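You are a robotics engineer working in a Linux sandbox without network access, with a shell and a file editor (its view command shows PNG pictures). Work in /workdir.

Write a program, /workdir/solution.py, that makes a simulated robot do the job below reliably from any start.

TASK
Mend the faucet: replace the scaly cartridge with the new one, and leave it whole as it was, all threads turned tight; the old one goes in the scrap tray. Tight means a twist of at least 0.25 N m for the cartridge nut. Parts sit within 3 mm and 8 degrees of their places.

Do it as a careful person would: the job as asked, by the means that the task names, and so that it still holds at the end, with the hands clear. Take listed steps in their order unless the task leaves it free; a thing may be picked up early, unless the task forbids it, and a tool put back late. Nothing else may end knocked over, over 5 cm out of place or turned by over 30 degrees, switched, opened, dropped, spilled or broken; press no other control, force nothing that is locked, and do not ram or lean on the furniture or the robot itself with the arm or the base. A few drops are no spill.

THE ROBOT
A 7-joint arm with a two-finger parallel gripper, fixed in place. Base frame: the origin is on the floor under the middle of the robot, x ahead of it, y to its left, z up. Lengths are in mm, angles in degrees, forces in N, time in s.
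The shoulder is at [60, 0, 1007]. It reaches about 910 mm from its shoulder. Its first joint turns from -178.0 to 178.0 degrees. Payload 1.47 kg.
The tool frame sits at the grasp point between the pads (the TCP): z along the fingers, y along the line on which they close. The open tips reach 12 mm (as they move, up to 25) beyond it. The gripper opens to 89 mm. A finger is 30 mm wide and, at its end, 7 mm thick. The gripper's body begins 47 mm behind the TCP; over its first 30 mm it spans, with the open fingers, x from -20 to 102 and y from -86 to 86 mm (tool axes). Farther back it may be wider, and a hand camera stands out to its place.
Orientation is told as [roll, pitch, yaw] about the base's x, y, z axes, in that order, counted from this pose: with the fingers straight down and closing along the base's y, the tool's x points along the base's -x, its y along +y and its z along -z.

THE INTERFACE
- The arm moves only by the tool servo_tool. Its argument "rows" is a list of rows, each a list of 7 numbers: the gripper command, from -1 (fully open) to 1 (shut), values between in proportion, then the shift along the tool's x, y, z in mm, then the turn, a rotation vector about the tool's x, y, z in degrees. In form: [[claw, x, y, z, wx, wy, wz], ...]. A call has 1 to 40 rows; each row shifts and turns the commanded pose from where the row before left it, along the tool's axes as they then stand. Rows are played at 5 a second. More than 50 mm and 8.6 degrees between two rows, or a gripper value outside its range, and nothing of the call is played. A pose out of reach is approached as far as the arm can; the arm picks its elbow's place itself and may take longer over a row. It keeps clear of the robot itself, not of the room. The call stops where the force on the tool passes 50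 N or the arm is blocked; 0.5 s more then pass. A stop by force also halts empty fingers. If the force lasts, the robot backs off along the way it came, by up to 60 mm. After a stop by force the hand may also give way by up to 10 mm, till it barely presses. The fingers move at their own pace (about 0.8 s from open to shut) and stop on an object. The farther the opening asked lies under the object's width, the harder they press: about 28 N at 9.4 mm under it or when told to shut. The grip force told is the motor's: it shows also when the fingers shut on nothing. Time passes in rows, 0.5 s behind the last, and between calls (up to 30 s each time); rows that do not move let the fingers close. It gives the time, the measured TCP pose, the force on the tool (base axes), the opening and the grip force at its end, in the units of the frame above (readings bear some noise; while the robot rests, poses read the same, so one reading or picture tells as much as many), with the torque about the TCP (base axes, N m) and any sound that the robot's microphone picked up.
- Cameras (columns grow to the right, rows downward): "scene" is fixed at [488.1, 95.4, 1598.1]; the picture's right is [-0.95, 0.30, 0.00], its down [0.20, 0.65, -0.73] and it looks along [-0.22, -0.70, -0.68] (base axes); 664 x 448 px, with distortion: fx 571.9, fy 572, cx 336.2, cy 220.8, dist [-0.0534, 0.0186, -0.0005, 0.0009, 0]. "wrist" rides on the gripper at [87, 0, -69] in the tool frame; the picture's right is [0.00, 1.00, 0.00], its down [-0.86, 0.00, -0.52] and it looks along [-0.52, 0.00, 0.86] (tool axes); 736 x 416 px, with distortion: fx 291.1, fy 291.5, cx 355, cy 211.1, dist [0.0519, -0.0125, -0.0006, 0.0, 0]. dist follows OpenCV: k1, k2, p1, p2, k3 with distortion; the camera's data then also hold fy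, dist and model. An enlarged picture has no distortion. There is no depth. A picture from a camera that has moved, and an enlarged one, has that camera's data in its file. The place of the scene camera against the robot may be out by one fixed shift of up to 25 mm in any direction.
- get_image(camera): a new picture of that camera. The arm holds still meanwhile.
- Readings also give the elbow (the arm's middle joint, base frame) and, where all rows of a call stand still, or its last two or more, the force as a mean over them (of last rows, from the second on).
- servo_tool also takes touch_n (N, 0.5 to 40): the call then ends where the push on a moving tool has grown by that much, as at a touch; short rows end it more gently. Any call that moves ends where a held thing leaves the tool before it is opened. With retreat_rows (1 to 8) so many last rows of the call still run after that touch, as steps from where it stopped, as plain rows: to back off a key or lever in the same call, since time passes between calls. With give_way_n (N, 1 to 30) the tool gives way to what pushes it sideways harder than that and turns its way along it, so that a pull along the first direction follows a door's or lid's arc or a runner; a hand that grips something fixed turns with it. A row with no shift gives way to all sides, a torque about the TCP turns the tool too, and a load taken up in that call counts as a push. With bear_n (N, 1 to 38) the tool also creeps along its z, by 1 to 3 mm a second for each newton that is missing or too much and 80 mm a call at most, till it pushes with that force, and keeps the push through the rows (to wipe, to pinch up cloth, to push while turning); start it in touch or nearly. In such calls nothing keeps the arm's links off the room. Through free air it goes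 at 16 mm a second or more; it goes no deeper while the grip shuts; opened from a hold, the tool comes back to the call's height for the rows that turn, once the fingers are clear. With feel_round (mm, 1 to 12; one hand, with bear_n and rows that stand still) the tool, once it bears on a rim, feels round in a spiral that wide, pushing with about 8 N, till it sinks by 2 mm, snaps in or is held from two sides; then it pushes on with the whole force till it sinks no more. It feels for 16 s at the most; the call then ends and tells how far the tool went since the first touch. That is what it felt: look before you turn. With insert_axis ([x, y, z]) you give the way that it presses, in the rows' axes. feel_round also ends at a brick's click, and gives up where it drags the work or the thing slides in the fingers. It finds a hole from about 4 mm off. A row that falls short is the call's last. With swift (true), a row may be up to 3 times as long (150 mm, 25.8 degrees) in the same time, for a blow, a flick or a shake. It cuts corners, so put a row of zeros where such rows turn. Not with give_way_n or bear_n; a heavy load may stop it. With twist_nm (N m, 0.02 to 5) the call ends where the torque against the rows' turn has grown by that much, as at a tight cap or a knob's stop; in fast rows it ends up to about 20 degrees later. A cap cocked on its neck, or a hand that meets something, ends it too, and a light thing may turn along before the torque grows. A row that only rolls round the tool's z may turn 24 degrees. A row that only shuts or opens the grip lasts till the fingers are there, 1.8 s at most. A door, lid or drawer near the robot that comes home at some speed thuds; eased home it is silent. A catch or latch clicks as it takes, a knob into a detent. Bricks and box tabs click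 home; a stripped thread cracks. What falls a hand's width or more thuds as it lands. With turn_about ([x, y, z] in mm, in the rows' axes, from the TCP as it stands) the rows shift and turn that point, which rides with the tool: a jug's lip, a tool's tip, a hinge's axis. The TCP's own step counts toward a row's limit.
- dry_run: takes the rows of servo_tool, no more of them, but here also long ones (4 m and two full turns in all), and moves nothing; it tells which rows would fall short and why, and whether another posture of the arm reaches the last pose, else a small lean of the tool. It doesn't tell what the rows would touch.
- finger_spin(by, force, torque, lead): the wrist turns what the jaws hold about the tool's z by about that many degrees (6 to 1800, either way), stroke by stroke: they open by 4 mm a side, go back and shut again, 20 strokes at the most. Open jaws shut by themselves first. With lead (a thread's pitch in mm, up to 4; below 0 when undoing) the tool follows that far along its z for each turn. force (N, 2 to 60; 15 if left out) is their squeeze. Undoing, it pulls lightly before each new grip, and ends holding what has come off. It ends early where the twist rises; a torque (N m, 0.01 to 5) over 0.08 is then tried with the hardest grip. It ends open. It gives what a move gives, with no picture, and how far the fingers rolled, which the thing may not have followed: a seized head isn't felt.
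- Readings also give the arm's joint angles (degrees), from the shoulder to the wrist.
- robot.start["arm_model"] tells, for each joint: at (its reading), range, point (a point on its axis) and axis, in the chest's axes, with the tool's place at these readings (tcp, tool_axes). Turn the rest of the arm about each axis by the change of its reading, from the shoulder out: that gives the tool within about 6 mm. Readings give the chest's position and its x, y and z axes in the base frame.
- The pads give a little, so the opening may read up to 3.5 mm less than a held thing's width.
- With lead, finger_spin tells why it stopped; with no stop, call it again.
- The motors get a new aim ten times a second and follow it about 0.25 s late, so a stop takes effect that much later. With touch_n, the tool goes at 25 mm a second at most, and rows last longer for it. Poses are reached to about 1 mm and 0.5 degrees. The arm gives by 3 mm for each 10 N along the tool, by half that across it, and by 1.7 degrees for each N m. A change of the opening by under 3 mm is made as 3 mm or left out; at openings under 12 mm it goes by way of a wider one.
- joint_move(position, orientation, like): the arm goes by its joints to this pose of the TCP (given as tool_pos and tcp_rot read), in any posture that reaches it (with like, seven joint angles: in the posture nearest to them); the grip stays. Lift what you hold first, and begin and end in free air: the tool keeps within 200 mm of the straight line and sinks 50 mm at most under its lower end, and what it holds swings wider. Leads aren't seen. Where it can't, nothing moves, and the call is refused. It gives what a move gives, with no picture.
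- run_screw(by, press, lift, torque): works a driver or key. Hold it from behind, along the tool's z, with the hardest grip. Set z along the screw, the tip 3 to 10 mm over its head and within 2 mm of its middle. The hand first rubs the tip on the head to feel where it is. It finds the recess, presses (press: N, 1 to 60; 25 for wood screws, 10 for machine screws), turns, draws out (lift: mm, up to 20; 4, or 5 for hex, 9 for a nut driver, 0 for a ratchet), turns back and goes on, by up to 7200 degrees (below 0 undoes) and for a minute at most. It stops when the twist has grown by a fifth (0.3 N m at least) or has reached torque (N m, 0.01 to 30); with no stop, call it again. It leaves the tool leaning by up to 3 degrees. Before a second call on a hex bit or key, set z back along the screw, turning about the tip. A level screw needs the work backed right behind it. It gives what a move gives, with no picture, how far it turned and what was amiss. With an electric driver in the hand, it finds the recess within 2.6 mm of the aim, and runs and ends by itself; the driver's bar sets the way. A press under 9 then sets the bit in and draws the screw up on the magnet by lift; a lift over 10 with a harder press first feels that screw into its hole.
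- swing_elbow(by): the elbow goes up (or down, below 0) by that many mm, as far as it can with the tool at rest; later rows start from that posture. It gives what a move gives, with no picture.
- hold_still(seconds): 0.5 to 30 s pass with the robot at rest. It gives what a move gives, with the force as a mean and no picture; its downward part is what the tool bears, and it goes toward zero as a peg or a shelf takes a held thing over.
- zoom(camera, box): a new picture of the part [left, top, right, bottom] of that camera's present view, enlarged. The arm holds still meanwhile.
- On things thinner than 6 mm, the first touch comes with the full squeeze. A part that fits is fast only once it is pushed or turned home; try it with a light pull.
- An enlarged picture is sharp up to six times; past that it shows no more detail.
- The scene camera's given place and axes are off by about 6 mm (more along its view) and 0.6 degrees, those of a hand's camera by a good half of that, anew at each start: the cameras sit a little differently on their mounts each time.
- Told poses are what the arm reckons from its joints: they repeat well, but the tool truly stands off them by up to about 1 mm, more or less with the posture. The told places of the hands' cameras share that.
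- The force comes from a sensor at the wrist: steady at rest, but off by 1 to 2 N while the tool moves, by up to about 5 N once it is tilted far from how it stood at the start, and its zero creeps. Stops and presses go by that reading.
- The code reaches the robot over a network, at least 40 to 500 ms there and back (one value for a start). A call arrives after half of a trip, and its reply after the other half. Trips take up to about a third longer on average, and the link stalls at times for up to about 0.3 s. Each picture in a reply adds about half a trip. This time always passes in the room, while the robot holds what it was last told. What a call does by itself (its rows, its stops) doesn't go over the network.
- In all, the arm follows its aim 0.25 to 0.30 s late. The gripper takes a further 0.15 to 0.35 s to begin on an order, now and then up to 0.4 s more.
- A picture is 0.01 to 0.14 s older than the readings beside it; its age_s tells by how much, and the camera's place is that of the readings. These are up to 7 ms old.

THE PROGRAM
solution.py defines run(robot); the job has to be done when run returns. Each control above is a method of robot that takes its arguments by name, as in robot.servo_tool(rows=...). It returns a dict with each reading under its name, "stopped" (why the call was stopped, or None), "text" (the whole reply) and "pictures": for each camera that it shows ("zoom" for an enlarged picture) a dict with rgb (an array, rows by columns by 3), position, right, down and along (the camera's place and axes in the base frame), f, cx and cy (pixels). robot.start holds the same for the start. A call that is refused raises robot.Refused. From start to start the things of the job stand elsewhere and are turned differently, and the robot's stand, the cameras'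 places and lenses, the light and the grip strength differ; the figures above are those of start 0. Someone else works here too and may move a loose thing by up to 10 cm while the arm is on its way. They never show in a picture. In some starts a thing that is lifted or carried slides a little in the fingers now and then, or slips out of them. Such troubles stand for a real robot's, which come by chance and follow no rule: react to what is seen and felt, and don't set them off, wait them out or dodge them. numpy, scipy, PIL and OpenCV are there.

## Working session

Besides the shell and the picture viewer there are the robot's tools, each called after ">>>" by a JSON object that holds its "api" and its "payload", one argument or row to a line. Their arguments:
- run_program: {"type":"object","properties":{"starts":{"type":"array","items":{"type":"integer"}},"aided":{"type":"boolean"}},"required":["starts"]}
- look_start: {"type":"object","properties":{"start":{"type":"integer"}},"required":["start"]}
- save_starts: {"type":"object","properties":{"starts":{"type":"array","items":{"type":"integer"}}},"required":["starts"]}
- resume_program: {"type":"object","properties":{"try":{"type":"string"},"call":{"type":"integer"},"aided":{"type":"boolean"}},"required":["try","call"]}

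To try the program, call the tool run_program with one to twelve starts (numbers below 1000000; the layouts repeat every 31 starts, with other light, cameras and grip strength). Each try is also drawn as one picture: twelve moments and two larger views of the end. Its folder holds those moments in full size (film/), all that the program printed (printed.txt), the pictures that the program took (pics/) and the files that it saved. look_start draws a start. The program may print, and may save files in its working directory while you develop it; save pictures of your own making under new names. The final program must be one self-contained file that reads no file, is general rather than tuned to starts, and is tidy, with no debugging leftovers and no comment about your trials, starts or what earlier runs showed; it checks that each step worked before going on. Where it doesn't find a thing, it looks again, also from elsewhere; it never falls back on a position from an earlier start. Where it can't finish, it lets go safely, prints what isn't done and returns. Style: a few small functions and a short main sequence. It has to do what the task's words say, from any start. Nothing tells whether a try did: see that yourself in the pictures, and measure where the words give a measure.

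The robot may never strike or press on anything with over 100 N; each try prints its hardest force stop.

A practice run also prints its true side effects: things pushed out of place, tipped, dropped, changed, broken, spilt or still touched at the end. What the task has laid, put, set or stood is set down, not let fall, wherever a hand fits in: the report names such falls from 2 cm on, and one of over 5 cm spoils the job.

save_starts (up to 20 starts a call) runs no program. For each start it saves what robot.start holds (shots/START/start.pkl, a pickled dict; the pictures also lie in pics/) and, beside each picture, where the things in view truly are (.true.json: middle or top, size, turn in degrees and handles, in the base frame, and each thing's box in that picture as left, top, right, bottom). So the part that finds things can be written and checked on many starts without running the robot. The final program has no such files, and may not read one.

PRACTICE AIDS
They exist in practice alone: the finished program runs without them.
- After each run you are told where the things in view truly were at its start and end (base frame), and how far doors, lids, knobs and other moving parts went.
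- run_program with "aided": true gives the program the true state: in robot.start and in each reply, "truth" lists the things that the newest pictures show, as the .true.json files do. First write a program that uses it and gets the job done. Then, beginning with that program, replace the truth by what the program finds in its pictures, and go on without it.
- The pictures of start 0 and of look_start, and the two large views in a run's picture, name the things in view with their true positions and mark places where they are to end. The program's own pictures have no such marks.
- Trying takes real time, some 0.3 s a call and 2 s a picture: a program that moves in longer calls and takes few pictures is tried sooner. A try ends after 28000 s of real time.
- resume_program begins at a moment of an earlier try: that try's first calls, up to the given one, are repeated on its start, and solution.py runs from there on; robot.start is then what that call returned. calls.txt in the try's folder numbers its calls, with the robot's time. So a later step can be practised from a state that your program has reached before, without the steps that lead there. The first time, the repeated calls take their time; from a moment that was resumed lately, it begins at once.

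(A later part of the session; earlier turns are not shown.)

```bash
        for _ in range(10):
            try:
                self.find(part)
                if done(part):
                    return
                self.take(part)
                deliver()
            except Trouble as reason:
                trouble = reason
                self.recover()
        raise Trouble(f'{part.name}: {trouble}')

    def recover(self):
        """Frees the hand after a step that failed."""
        for step in (self.set_aside if self.held else self.let_go, self.let_go):
            try:
                return step()
            except Trouble:
                pass

    def tighten(self):
        """Screws the nut down till it takes well over the twist that counts as tight."""
        for _ in range(5):
            self.transfer(self.nut, self.mount, self.is_seated)
            self.reach_for(self.nut, 1)
            self.arm.grip(0)
            tight = 'torque asked for' in self.arm.spin(by=1700, lead=1.5, torque=0.4)
            self.nut.pose = raised(self.nut.pose, self.nut.seat - self.height_of(self.nut))
            self.let_go()
            self.find(self.nut)
            if tight and self.height_of(self.nut) < self.nut.seat + 1.5:
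                return
        raise Trouble('the cartridge nut is not tight')

    def press_ring(self):
        """Pushes the cover ring home with the fingertips, till it snaps in."""
        for force in (24, 30, 36):
            self.transfer(self.ring, self.mount, self.is_seated)
            top = self.ring.corners()[:, 2].max()
            tool = tool_at(self.ring.middle * (1, 1, 0) + (top + finger_reach(31)) * UP, swing_of(self.arm.tool))
            self.go(raised(tool, 18))
            self.arm.grip(31)
            self.go(raised(tool, 4), step=10)
            self.go(raised(tool, -32), step=1.5, touch_n=force)
            snapped = 'snap' in self.arm.reply['text']
            self.go(raised(tool, 40), step=15)
            if snapped:
                return
        raise Trouble('the cover ring did not snap in')


def run(robot):
    fitter = Fitter(Arm(robot))
    handle, ring, nut, old, new = fitter.parts
    steps = [('find the faucet, the new cartridge and the tray', fitter.set_up),
             ('take off the handle', lambda: fitter.transfer(handle, fitter.set_aside, fitter.is_off)),
             ('take off the cover ring', lambda: fitter.transfer(ring, fitter.set_aside, fitter.is_off)),
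             ('unscrew the cartridge nut', lambda: fitter.transfer(nut, fitter.set_aside, fitter.is_off)),
             ('put the old cartridge in the tray', lambda: fitter.transfer(old, fitter.discard, fitter.in_tray)),
             ('put in the new cartridge', lambda: fitter.transfer(new, fitter.mount, fitter.is_seated)),
             ('screw the nut tight', fitter.tighten),
             ('snap the cover ring on', fitter.press_ring),
             ('put the handle on', lambda: fitter.transfer(handle, fitter.mount, fitter.is_seated))]
    for k, (_, step) in enumerate(steps):
        try:
            step()
        except Trouble as reason:
            print(f'Stopped, as {reason}. Not done:', '; '.join(name for name, _ in steps[k:]))
            break
    else:
        print('The faucet is mended and the old cartridge is in the scrap tray.')
    fitter.arm.move(within_reach(raised(fitter.arm.tool, 70)))
EOF
python - <<'EOF'
s=open('/workdir/src/a_core.py').read()
s=s.replace("import map_coordinates","import map_coordinates, maximum_filter1d")
open('/workdir/src/a_core.py','w').write(s)
s=open('/workdir/src/c_arm.py').read()
s=s.replace('''    def look(self''','''    def wait(self, seconds):
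        self.note(self.robot.hold_still(seconds=seconds))

    def spin(self, **options):
        """Turns what is between the fingers stroke by stroke; gives the report."""
        return self.note(self.robot.finger_spin(force=30, **options))['text']

    def look(self''')
s=s.replace("""        self.claw = float(np.clip(1 - 2 * opening / 89, -1, 1))
        self.note""","""        self.claw = float(np.clip(1 - 2 * opening / 89, -1, 1))
        self.note""")
open('/workdir/src/c_arm.py','w').write(s)
EOF
cat >> dev/spy.py <<'EOF'
NAMES = {'the handle': 'faucet handle', 'the cover ring': 'cover ring', 'the cartridge nut': 'cartridge nut', 'the old cartridge': 'scaly cartridge', 'the new cartridge': 'new cartridge'}
LOG = open('log.txt', 'w'); BRIEF = []
def log(*a, brief=False):
    line = ' '.join(str(x) for x in a); LOG.write(line + '\n'); LOG.flush()
    if brief: BRIEF.append(line)
def uvz(b, p):
    return np.round(apply(inv(b.faucet.pose), np.asarray(p, float)), 1)
def describe(b, part):
    if part.pose is None: return 'none'
    s = f'{uvz(b, part.middle)} slant {slant(part.pose):.1f} yaw {heading(part.pose[:3, 0]):.0f}'
    t = b.arm.robot.fresh.get(NAMES.get(part.name))
    if t:
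        c = apply(part.pose, np.array([32.5, 0, 14.5])) if part is b.handle else part.middle
        s += f' | err {np.round(c - t["centre"], 1)} true slant {t.get("tilt")}'
    return s
def wrapm(cls, name, before=None, after=None):
    f = getattr(cls, name)
    def g(s, *a, **k):
        arm = getattr(s, 'arm', s); r = arm.robot
        if before: log(f'[{r.n} t{r.clock:.0f}]', name, before(s, *a, **k))
        try: out = f(s, *a, **k)
        except Trouble as e:
            if not getattr(e, 'told', 0): e.told = 1; log(f'[{r.n} t{r.clock:.0f}] TROUBLE in {name}: {e}', brief=True)
            raise
        if after:
            x = after(s, out, *a, **k)
            if x: log(f'[{r.n} t{r.clock:.0f}]   {name} ->', x)
        return out
    setattr(cls, name, g)
FITS = []
_settle, _refine = settle, refine
def settle(*a):
    r = _settle(*a); FITS.append(r[0]); return r
def refine(*a, **k):
    r = _refine(*a, **k); refine.last = r; return r
def _meas(s, out, part, view):
    x = f'{part.name} v{view.n} {out} first {FITS0():.2f} best {max(FITS):.2f} n{len(FITS)} {"HELD lean %.1f " % lean_for(inv(s.arm.tool) @ part.pose) if part is s.held else ""}{describe(s, part)}'
    return x
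def FITS0(): return FITS[0]
_measure = Bench.measure
def _m(s, part, view):
    FITS.clear(); state = dict(parts={p.name: p.pose for p in (*s.parts, s.faucet, s.tray)}, held=s.held and s.held.name, part=part.name)
    out = _measure(s, part, view)
    _pickle.dump({**state, 'out': out, 'pose': part.pose, 'fits': list(FITS)}, open(f'm{view.n:03d}.pkl', 'wb'))
    return out
Bench.measure = _m
wrapm(Bench, 'measure', None, _meas)
wrapm(Bench, 'measure_faucet', None, lambda s, o, *a: f'{refine.last[1]:.2f} {place(s.faucet.pose)} {heading(s.faucet.pose[:3,0]):.1f}')
wrapm(Bench, 'search', lambda s, p: p.name)
wrapm(Bench, 'see_tray', None, lambda s, o, v: f'{uvz(s, place(s.tray.pose))} true {TRUTH.get("mixer scrap", {}).get("top")} {place(s.tray.pose)}' if o else 'no')
def _setup(s, o):
    _pickle.dump(vars(s.counter), open('counter.pkl', 'wb'))
    return f'mount {tw(s.arm.mount)} faucet {place(s.faucet.pose)} turn {s.handle_turn:.1f}'
wrapm(Bench, 'set_up', None, _setup)
def _go(s, o, *p, **k):
    e = tw(inv(p[-1]) @ s.arm.tool); r = s.arm.reply
    return f'{len(p)} {uvz(s, place(s.arm.tool))} sw {swing_of(s.arm.tool):.0f} err {np.round(e, 1)} F {r["ft_force"]} w {s.arm.opening} {"TOUCH" if o else ""} {r.get("heard") or ""}'
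wrapm(Bench, 'go', None, _go)
for _n in ('take', 'find', 'reach_for'): wrapm(Fitter, _n, lambda s, p, *a: p.name)
for _n in ('set_aside', 'discard', 'mount', 'recover', 'tighten', 'press_ring', 'let_go'): wrapm(Fitter, _n, lambda s, *a: '')
wrapm(Fitter, 'transfer', lambda s, p, *a: '=========== ' + p.name)
wrapm(Arm, 'spin', None, lambda s, o, **k: ' | '.join(l for l in o.split('\n') if not l.startswith(('chest', 'elbow', 'clock'))))
_run = run
def run(robot):
    spy = Spy(robot)
    try: _run(spy)
    finally:
        print('\n'.join(BRIEF[-8:]))
EOF
cat > dev/mk.sh <<'EOF'
cd /workdir; cat src/*.py dev/spy.py "$@" > solution.py; (cd /tmp; python -c "import runpy; runpy.run_path('/workdir/solution.py')")
EOF
sh dev/mk.sh
```

```text
(no output)
```

>>> {"api": "run_program", "payload": {
  "starts": [2],
  "aided": true
}}

```text
start 2: the program ran to its end; ended at 697 s after 301 calls; force stops 0; side effects: none; picture: runs/022_start2/film.png
truly, at the start (base frame, mm): new cartridge middle [354.0, -535.0, 860.0], turned 24.0 degrees; faucet handle middle [493.0, -475.0, 983.0], turned -135.0 degrees; cover ring middle [470.0, -498.0, 960.0], turned -135.0 degrees; mixer scrap top [265.0, -652.0, 824.0], turned -62.0 degrees; spare faucet body middle [491.0, -478.0, 886.0], turned -135.0 degrees
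truly, at the end (base frame, mm): new cartridge middle [471.0, -499.0, 950.0], turned 40.0 degrees; faucet handle middle [601.0, -358.0, 837.0], turned -166.0 degrees; cover ring middle [470.0, -498.0, 960.0], turned -137.0 degrees; scaly cartridge middle [267.0, -652.0, 864.0], turned -163.0 degrees; mixer scrap top [265.0, -652.0, 824.0], turned -62.0 degrees; spare faucet body middle [491.0, -478.0, 886.0], turned -135.0 degrees; lipstick cap middle [651.0, -537.0, 871.0], turned -135.0 degrees; lipstick middle [651.0, -537.0, 853.0], turned -135.0 degrees; makeup sponge middle [711.0, -498.0, 834.0]; wax pot middle [826.0, -433.0, 864.0], turned -155.0 degrees; towel tongs middle [507.0, -655.0, 828.0], turned -135.0 degrees; face cream lid middle [785.0, -601.0, 866.0], turned -135.0 degrees; face cream jar middle [785.0, -601.0, 844.0], turned -135.0 degrees; sprung arm of the tongs middle [516.0, -684.0, 828.0], turned to 12.0 degrees (shut 0.0, open 12.0); straightener arm middle [724.0, -716.0, 872.0], turned to -9.0 degrees (shut -9.0, open 0.0); wax warmer dial middle [936.0, -504.0, 857.0], turned to 0.0 degrees (shut 0.0, open 180.0)
truly, parts that move: sprung arm of the tongs turns from 0 (shut) to 12 (open) degrees: 12 at the start, 12 to 12 on the way, 12 at the end; straightener arm turns from -9 (shut) to 0 (open) degrees: -9 at the start, -9 to -9 on the way, -9 at the end; hair dryer switch slides from 0 (shut) to 18 (open) mm: 0 at the start, 0 to 0 on the way, 0 at the end; makeup mirror head turns from 0 (shut) to 35 (open) degrees: -0 at the start, -0 to -0 on the way, -0 at the end; wax warmer dial turns from 0 (shut) to 180 (open) degrees: 0 at the start, 0 to 0 on the way, 0 at the end
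Stopped, as the handle: there is no room to grip the handle. Not done: put the handle on
[268 t653] TROUBLE in reach_for: there is no room to grip the handle
[273 t659] TROUBLE in reach_for: there is no room to grip the handle
[278 t666] TROUBLE in reach_for: there is no room to grip the handle
[283 t672] TROUBLE in reach_for: there is no room to grip the handle
[288 t679] TROUBLE in reach_for: there is no room to grip the handle
[293 t685] TROUBLE in reach_for: there is no room to grip the handle
[298 t692] TROUBLE in reach_for: there is no room to grip the handle
[300 t695] TROUBLE in transfer: the handle: there is no room to grip the handle
```

```bash
cd /workdir; ls; wc -l src/*.py; cat runs/022_start2/log.txt | tail -80
```

```text
dev
pics
runs
shots
solution.py
src
start0
  146 src/a_core.py
   96 src/b_view.py
   81 src/c_arm.py
   84 src/d_survey.py
  142 src/e_model.py
   76 src/f_parts.py
   69 src/g_counter.py
  210 src/h_job.py
  313 src/i_hands.py
 1217 total
[257 t630]   measure -> the handle v257 True first 0.78 best 0.78 n1 [164.2  25.   18.5] slant 89.3 yaw 15 | err [-1.2  0.9 -5.6] true slant 90
[257 t630] take the handle
[257 t630] reach_for the handle
[257 t630] TROUBLE in reach_for: there is no room to grip the handle
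[257 t630] recover 
[257 t630] let_go 
[259 t634]   go -> 1 [165.3  25.3 121.9] sw -40 err [-0.3 -0.5 -0.6  0.1 -0.   0. ] F [0.0, -0.9, -0.4] w 88.0  
[259 t634] find the handle
[260 t635]   go -> 3 [163.5  24.   83.7] sw -39 err [ 0.3  0.2  0.8 -0.2  0.3  0. ] F [-0.2, -0.7, -0.3] w 88.0  
[262 t637]   measure -> the handle v262 True first 0.76 best 0.76 n1 [164.4  25.   18.1] slant 89.6 yaw 15 | err [-0.9  0.8 -5.3] true slant 90
[262 t637] take the handle
[262 t637] reach_for the handle
[262 t637] TROUBLE in reach_for: there is no room to grip the handle
[262 t637] recover 
[262 t637] let_go 
[264 t640]   go -> 1 [163.8  24.5 118.6] sw -39 err [-0.6 -0.1 -0.3  0.  -0.  -0. ] F [-0.2, -0.8, -0.4] w 88.0  
[264 t640] find the handle
[266 t652]   go -> 25 [163.5  24.5  83.3] sw 141 err [-0.1 -0.5  0.6 -0.2 -0.1 -0.2] F [-0.5, -1.5, -0.6] w 88.0  
[268 t653]   measure -> the handle v268 True first 0.78 best 0.78 n1 [163.4  24.3  21.3] slant 88.2 yaw 14 | err [-1.  -0.7 -2. ] true slant 90
[268 t653] take the handle
[268 t653] reach_for the handle
[268 t653] TROUBLE in reach_for: there is no room to grip the handle
[268 t653] recover 
[268 t653] let_go 
[270 t656]   go -> 1 [163.4  24.3 118.6] sw 141 err [-0.1 -0.1 -0.2  0.1  0.   0.1] F [-0.3, -0.9, -0.4] w 88.0  
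[270 t656] find the handle
[271 t658]   go -> 3 [163.4  23.5  86.9] sw 140 err [-0.   0.4  0.2 -0.  -0.1 -0. ] F [-0.4, -1.1, -0.3] w 88.0  
[273 t659]   measure -> the handle v273 True first 0.75 best 0.75 n1 [163.7  24.3  21.3] slant 88.1 yaw 15 | err [-0.8 -0.4 -2. ] true slant 90
[273 t659] take the handle
[273 t659] reach_for the handle
[273 t659] TROUBLE in reach_for: there is no room to grip the handle
[273 t659] recover 
[273 t659] let_go 
[275 t663]   go -> 1 [163.4  23.8 122.3] sw 139 err [ 0.  -0.  -0.4  0.  -0.   0. ] F [-0.7, -0.8, -0.6] w 88.0  
[275 t663] find the handle
[276 t665]   go -> 3 [163.1  24.3  87.2] sw 140 err [ 0.1 -0.4 -0.2  0.  -0.1  0. ] F [-0.3, -1.0, -0.5] w 88.0  
[278 t666]   measure -> the handle v278 True first 0.74 best 0.74 n1 [163.8  24.1  21.1] slant 88.3 yaw 14 | err [-0.3 -0.5 -1. ] true slant 90
[278 t666] take the handle
[278 t666] reach_for the handle
[278 t666] TROUBLE in reach_for: there is no room to grip the handle
[278 t666] recover 
[278 t666] let_go 
[280 t669]   go -> 1 [163.4  23.6 121.7] sw 140 err [ 0.   0.6  0.7  0.1 -0.   0.1] F [-0.4, -0.7, -0.6] w 88.0  
[280 t669] find the handle
[281 t671]   go -> 3 [163.8  24.   87.1] sw 140 err [ 0.2  0.  -0.4  0.1 -0.1 -0. ] F [-0.4, -0.7, -0.2] w 88.0  
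[283 t672]   measure -> the handle v283 True first 0.81 best 0.81 n1 [163.6  24.2  21.3] slant 88.3 yaw 14 | err [-0.4 -0.6 -0.1] true slant 90
[283 t672] take the handle
[283 t672] reach_for the handle
[283 t672] TROUBLE in reach_for: there is no room to grip the handle
[283 t672] recover 
[283 t672] let_go 
[285 t676]   go -> 1 [163.7  24.  122.3] sw 140 err [-0.  -0.1 -0.1 -0.   0.  -0. ] F [-0.4, -0.8, -0.1] w 88.0  
[285 t676] find the handle
[286 t678]   go -> 3 [163.1  23.8  86.4] sw 140 err [ 0.2 -0.2  0.7  0.  -0.1 -0.1] F [-0.5, -0.9, -0.6] w 88.0  
[288 t679]   measure -> the handle v288 True first 0.81 best 0.81 n1 [163.5  24.   21.1] slant 88.3 yaw 14 | err [-0.4 -0.8 -0.3] true slant 90
[288 t679] take the handle
[288 t679] reach_for the handle
[288 t679] TROUBLE in reach_for: there is no room to grip the handle
[288 t679] recover 
[288 t679] let_go 
[290 t682]   go -> 1 [163.1  24.3 121.5] sw 140 err [ 0.9 -0.3  0.3  0.  -0.   0. ] F [-0.6, -0.7, -0.2] w 88.0  
[290 t682] find the handle
[291 t684]   go -> 3 [163.4  23.3  86.7] sw 140 err [-0.1  0.3  0.3  0.  -0.1 -0.1] F [-0.5, -0.9, 0.0] w 88.0  
[293 t685]   measure -> the handle v293 True first 0.82 best 0.82 n1 [163.5  24.1  21.2] slant 88.4 yaw 14 | err [-0.4 -0.8 -0.2] true slant 90
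[293 t685] take the handle
[293 t685] reach_for the handle
[293 t685] TROUBLE in reach_for: there is no room to grip the handle
[293 t685] recover 
[293 t685] let_go 
[295 t689]   go -> 1 [163.4  23.6 122.2] sw 140 err [ 0.1 -0.1 -0.4 -0.1  0.   0. ] F [-0.5, -0.6, -0.1] w 88.0  
[295 t689] find the handle
[296 t691]   go -> 3 [163.1  23.4  87. ] sw 140 err [-0.3  0.1  0.1  0.  -0.1 -0.1] F [-0.6, -0.8, -0.1] w 88.0  
[298 t692]   measure -> the handle v298 True first 0.81 best 0.81 n1 [163.5  24.   21.1] slant 88.4 yaw 14 | err [-0.4 -0.8 -0.2] true slant 90
[298 t692] take the handle
[298 t692] reach_for the handle
[298 t692] TROUBLE in reach_for: there is no room to grip the handle
[298 t692] recover 
[298 t692] let_go 
[300 t695]   go -> 1 [163.   23.7 121.1] sw 140 err [ 0.7 -0.2  0.5 -0.1  0.   0. ] F [-0.5, -1.0, -0.2] w 88.0  
[300 t695] TROUBLE in transfer: the handle: there is no room to grip the handle
```

```bash
cd /workdir; cat src/a_core.py src/b_view.py src/c_arm.py
```

```text
from functools import cached_property, lru_cache
from itertools import product

import cv2
import numpy as np
from scipy.ndimage import map_coordinates, maximum_filter1d
from scipy.optimize import least_squares
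from scipy.spatial import ConvexHull
from scipy.spatial.transform import Rotation

# Lengths are in mm, angles in degrees. A pose is a 4 x 4 matrix in the base frame.
UP = np.array([0.0, 0.0, 1.0])
FINGERS_DOWN = np.diag([-1.0, 1.0, -1.0, 1.0])
SHOULDER = np.array([60.0, 0.0, 1007.0])
DIRECTIONS = 12


class Trouble(Exception):
    """A step did not work out and may be tried again."""


# ---------------------------------------------------------------- geometry

def shift(x=0.0, y=0.0, z=0.0):
    pose = np.eye(4)
    pose[:3, 3] = x, y, z
    return pose


def turn(roll=0.0, pitch=0.0, yaw=0.0):
    pose = np.eye(4)
    pose[:3, :3] = Rotation.from_euler('xyz', [roll, pitch, yaw], degrees=True).as_matrix()
    return pose


def twist(vector):
    """The pose given by a shift and a rotation vector."""
    pose = shift(*vector[:3])
    pose[:3, :3] = Rotation.from_rotvec(vector[3:], degrees=True).as_matrix()
    return pose


def inv(pose):
    return np.linalg.inv(pose)


def apply(pose, points):
    return points @ pose[:3, :3].T + pose[:3, 3]


def place(pose):
    return pose[:3, 3].copy()


def unit(vectors):
    return vectors / (np.linalg.norm(vectors, axis=-1, keepdims=True) + 1e-9)


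def heading(vector):
    return np.degrees(np.arctan2(vector[1], vector[0]))


def wrap(angle, period=360.0):
    return (angle + period / 2) % period - period / 2


def slant(pose):
    """The angle between a pose's z and straight up."""
    return np.degrees(np.arccos(np.clip(pose[2, 2], -1, 1)))


def raised(pose, height):
    return shift(z=height) @ pose


def lattice(*ranges):
    return np.array(list(product(*ranges)), float)


def bearing(point):
    return heading(point - SHOULDER)


def tool_at(point, swing=0.0, lean=0.0):
    """A tool pose. At swing 0 the camera is on the side away from the base; lean raises that side."""
    return shift(*point) @ turn(0, lean, bearing(point) + 180 + swing) @ FINGERS_DOWN


def stretch(tool):
    """By how much a tool pose lies beyond the arm's comfortable reach."""
    wrist = place(tool) - 247 * tool[:3, 2] - SHOULDER
    along = wrist @ tool[:3, 2]
    return np.hypot(along, np.sqrt(max(wrist @ wrist - along ** 2, 0)) - 76) - 636


def within_reach(tool):
    """The tool pose, with the fingers leaning outward as far as it takes to reach it."""
    point, side = place(tool), turn(yaw=bearing(place(tool)))[:3, 1]
    for angle in range(0, 60, 2):
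        leaning = shift(*point) @ twist([0, 0, 0, *(-angle * side)]) @ shift(*-point) @ tool
        if stretch(leaning) <= 0:
            return leaning
    raise Trouble('a place is out of reach')


def angles_of(tool, swing=0.0):
    """Roll, pitch and yaw, with the yaw unwrapped to lie nearest to the given swing of the wrist."""
    angles = Rotation.from_matrix((tool @ FINGERS_DOWN)[:3, :3]).as_euler('xyz', degrees=True)
    middle = bearing(place(tool)) + 180 + swing
    angles[2] = middle + wrap(angles[2] - middle)
    return angles


def swing_of(tool):
    return angles_of(tool)[2] - bearing(place(tool)) - 180


def tool_from(state):
    return shift(*state[:3]) @ turn(*state[3:]) @ FINGERS_DOWN


def finger_reach(opening):
    return np.interp(opening, [24, 35, 44, 50, 58, 70, 89], [24.7, 24.2, 23.2, 22.6, 21, 18, 12])


def finger_boxes(opening):
    """The fingers and their links as boxes (x, y and z ranges) in the tool frame."""
    tip, half = finger_reach(opening), opening / 2
    boxes = [((-15.5, 15.5), (half, half + 7.5), (tip - 42, tip)),
             ((-10, 10), (half, half + 14), (tip - 42, tip - 9)),
             ((-16, 16), (half, half + 18), (tip - 56, tip - 40)),
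             ((-14, 14), (half, half + 34), (-90, tip - 56)),
             ((-7, 7), (half, half + 51), (-90, tip - 68))]
    return [(x, (side * y[0], side * y[1]), z) for x, y, z in boxes for side in (-1, 1)]


@lru_cache(maxsize=None)
def hand_points(opening):
    """Points all over the fingers, the palm, the camera and the wrist, in the tool frame."""
    boxes = finger_boxes(opening) + [
        ((-26, 26), (-52, 52), (-85, -47)), ((-38, 38), (-52, 52), (-225, -85)), ((-58, -30), (-28, 28), (-122, -84)),
        ((76, 104), (-14, 14), (-100, -66)), ((38, 110), (-14, 14), (-130, -88)), ((-85, 85), (-85, 85), (-300, -225))]
    return np.concatenate([lattice(*(np.linspace(*span, int(np.clip(np.ptp(span) / 6 + 2, 2, 8))) for span in box))
                           for box in boxes])


# ---------------------------------------------------------------- pictures

def camera_pose(picture):
    pose = shift(*picture['position'])
    pose[:3, :3] = np.c_[picture['right'], picture['down'], picture['along']]
    return pose


class View:
    """An undistorted picture with its camera; mount corrects the hand camera's seat on the tool."""

    def __init__(self, picture, tool=np.eye(4), opening=None, mount=np.eye(4), tint=1.0):
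        self.focal = np.array([picture['f'], picture.get('fy') or picture['f']])
        self.middle = np.array([picture['cx'], picture['cy']])
        self.rgb = np.ascontiguousarray(picture['rgb'])
        if picture.get('dist') is not None:
            lens = np.r_[np.c_[np.diag(self.focal), self.middle], [[0, 0, 1]]]
            maps = cv2.initUndistortRectifyMap(lens, np.array(picture['dist'], float), None, lens,
                                               self.rgb.shape[1::-1], cv2.CV_32FC1)
            self.rgb = cv2.remap(self.rgb, *maps, cv2.INTER_LINEAR, borderMode=cv2.BORDER_REPLICATE)
        self.tool, self.opening, self.tint, self.told = tool, opening, tint, inv(tool) @ camera_pose(picture)
        self.remount(mount)

    def remount(self, mount):
        self.pose = self.tool @ mount @ self.told
        self.eye, self.inverse = place(self.pose), inv(self.pose)

    def project(self, points):
        local = apply(self.inverse, points)
        return self.focal * local[..., :2] / np.maximum(local[..., 2:], 1.0) + self.middle

    def rays(self, pixels):
        flat = (pixels - self.middle) / self.focal
        return unit(np.concatenate([flat, np.ones_like(flat[..., :1])], -1) @ self.pose[:3, :3].T)

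    def on_level(self, pixels, z):
        rays = self.rays(pixels)
        return self.eye + rays * (z - self.eye[2]) / np.minimum(rays[..., 2:], -1e-3)

    def scale(self, point):
        """Pixels per mm at a point."""
        return self.focal[0] / max(apply(self.inverse, point)[2], 1.0)

    def pixels(self):
        return np.dstack(np.meshgrid(*map(np.arange, self.rgb.shape[1::-1])))

    @cached_property
    def colours(self):
        """Which pixels have which colour, once the camera's cast is taken out."""
        red, green, blue = (cv2.GaussianBlur(self.rgb, (0, 0), 0.8) / self.tint + 10).transpose(2, 0, 1)
        return {'red': (red > 1.35 * green) & (red > 1.3 * blue) & (green < 1.2 * blue) & (blue < 1.3 * green),
                'blue': (blue > 1.45 * red) & (blue > 1.15 * green),
                'brass': (green > 1.3 * blue) & (red > 1.05 * green) & (red < 1.7 * green)}

    def blobs(self, colour):
        """The middles and areas of the patches of a colour."""
        _, _, stats, middles = cv2.connectedComponentsWithStats(self.colours[colour].astype(np.uint8))
        return list(zip(middles[1:], stats[1:, cv2.CC_STAT_AREA]))

    @cached_property
    def gaps(self):
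        """For each of the edge directions, every pixel's squared distance to the nearest such edge."""
        smooth = cv2.GaussianBlur(self.rgb.astype(np.float32), (0, 0), 0.9)
        slopes = np.stack([cv2.Sobel(smooth, -1, 1, 0), cv2.Sobel(smooth, -1, 0, 1)])
        strength = np.hypot(*slopes)
        across, down = np.take_along_axis(slopes, strength.argmax(axis=2)[None, ..., None], 3)[..., 0]
        noise = np.clip(np.percentile(strength.max(axis=2), 25), 3, 9)
        edges = cv2.Canny((4 * across).astype(np.int16), (4 * down).astype(np.int16),
                          4 * 2.2 * noise, 4 * 4 * noise, L2gradient=True) > 0
        angles, maps = np.degrees(np.arctan2(across, -down)), []
        for direction in np.arange(DIRECTIONS) * 180 / DIRECTIONS:
            along = edges & (np.abs(wrap(angles - direction, 180)) < 17)
            _, labels, stats, _ = cv2.connectedComponentsWithStats(along.astype(np.uint8))
            along &= stats[labels, cv2.CC_STAT_AREA] >= 4
            maps.append(np.minimum(cv2.distanceTransform((~along).astype(np.uint8), cv2.DIST_L2, 0), 200) ** 2)
        return np.array(maps)

    @cached_property
    def unhidden(self):
        """Which pixels the fingers leave free."""
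        free = np.ones(self.rgb.shape[:2], np.uint8)
        for box in finger_boxes(self.opening) if self.opening is not None else ():
            corners = self.project(apply(self.tool, lattice(*box)))
            cv2.fillConvexPoly(free, cv2.convexHull(corners.astype(np.int32)), 0)
        return cv2.erode(free, np.ones((5, 5), np.uint8), borderValue=0) > 0

    def sample(self, image, pixels, *layer):
        """The image at the nearest pixels."""
        column, row = np.moveaxis(np.clip(pixels + 0.5, 0, np.array(image.shape[:-3:-1]) - 1).astype(int), -1, 0)
        return image[(*layer, row, column)]

    def directions(self, points, tangents):
        step = self.project(points + tangents) - self.project(points)
        return np.round(np.arctan2(step[..., 1], step[..., 0]) / np.pi * DIRECTIONS).astype(int) % DIRECTIONS


# ---------------------------------------------------------------- arm

class Arm:
    """Moves the tool along poses and keeps the newest readings."""

    def __init__(self, robot):
        self.robot, self.claw, self.mount = robot, -1.0, np.eye(4)
        self.note(robot.start)
        self.wide = robot.start['pictures']['wrist']
        self.camera = inv(self.tool) @ camera_pose(self.wide)
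        colours = self.wide['rgb'].reshape(-1, 3) + 1.0
        self.tint = np.median(colours / colours[:, 1:2], axis=0)

    def note(self, reply):
        self.reply, self.opening = reply, reply['gripper_width']
        self.tool = tool_from([*reply['tool_pos'], *reply['tcp_rot']])
        return reply

    def state(self):
        return np.r_[place(self.tool), angles_of(self.tool, -self.reply['joint angles'][6])]

    def rows(self, poses, step):
        rows, start, last = [], self.state(), self.tool
        for pose in poses:
            goal = np.r_[place(pose), angles_of(pose)]
            change = goal - start
            count = int(max(np.linalg.norm(change[:3]) / step, np.linalg.norm(change[3:]) / 8)) + 1
            for k in range(1, count + 1):
                now = tool_from(start + change * k / count)
                row = inv(last) @ now
                spin = Rotation.from_matrix(row[:3, :3]).as_rotvec(degrees=True)
                rows.append([self.claw, *place(row).tolist(), *spin.tolist()])
                last = now
            start = goal
        return rows

    def move(self, *poses, step=30.0, **options):
        """Goes through the poses; tells why it stopped early, if it did."""
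        rows = self.rows(poses, step) + [[self.claw] + [0.0] * 6]
        for k in range(0, len(rows), 40):
            reply = self.note(self.robot.servo_tool(rows=rows[k:k + 40], **options))
            if reply['stopped'] or 'out of reach' in reply['text']:
                return reply['stopped'] or 'out of reach'
        return None

    def unwind(self, toward):
        """Brings the arm into a plain posture, high up and facing a point."""
        side = bearing(toward)
        high = tool_at(SHOULDER + turn(yaw=side)[:3, 0] * 450 + 170 * UP, 0, 10)
        try:
            self.note(self.robot.joint_move(position=place(high).tolist(), orientation=wrap(angles_of(high)).tolist(),
                                            like=[side, 0, 0, 100, 0, 90, 0]))
        except self.robot.Refused:
            self.move(high)

    def grip(self, opening):
        self.claw = float(np.clip(1 - 2 * opening / 89, -1, 1))
        self.note(self.robot.servo_tool(rows=[[self.claw] + [0.0] * 6]))

    def wait(self, seconds):
        self.note(self.robot.hold_still(seconds=seconds))

    def spin(self, **options):
        """Turns what is between the fingers stroke by stroke; gives the report."""
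        return self.note(self.robot.finger_spin(force=30, **options))['text']

    def look(self, point=None, radius=None):
        """A picture of the hand camera: all of it, or the surroundings of a point, enlarged."""
        if point is None:
            picture = self.robot.get_image(camera='wrist')['pictures']['wrist']
        else:
            size = np.array(self.wide['rgb'].shape[1::-1], float)
            local = apply(inv(self.tool @ self.mount @ self.camera), point)
            middle = self.wide['f'] * local[:2] / local[2] + (self.wide['cx'], self.wide['cy'])
            half = size / 2 * np.clip(self.wide['f'] * radius / abs(local[2]) / (size[1] / 2), 1 / 6, 0.9)
            middle = np.clip(middle, half, size - half)
            box = np.r_[middle - half, middle + half].round().astype(int).tolist()
            picture = self.robot.zoom(camera='wrist', box=box)['pictures']['zoom']
        return View(picture, self.tool, self.opening, self.mount, self.tint)
```

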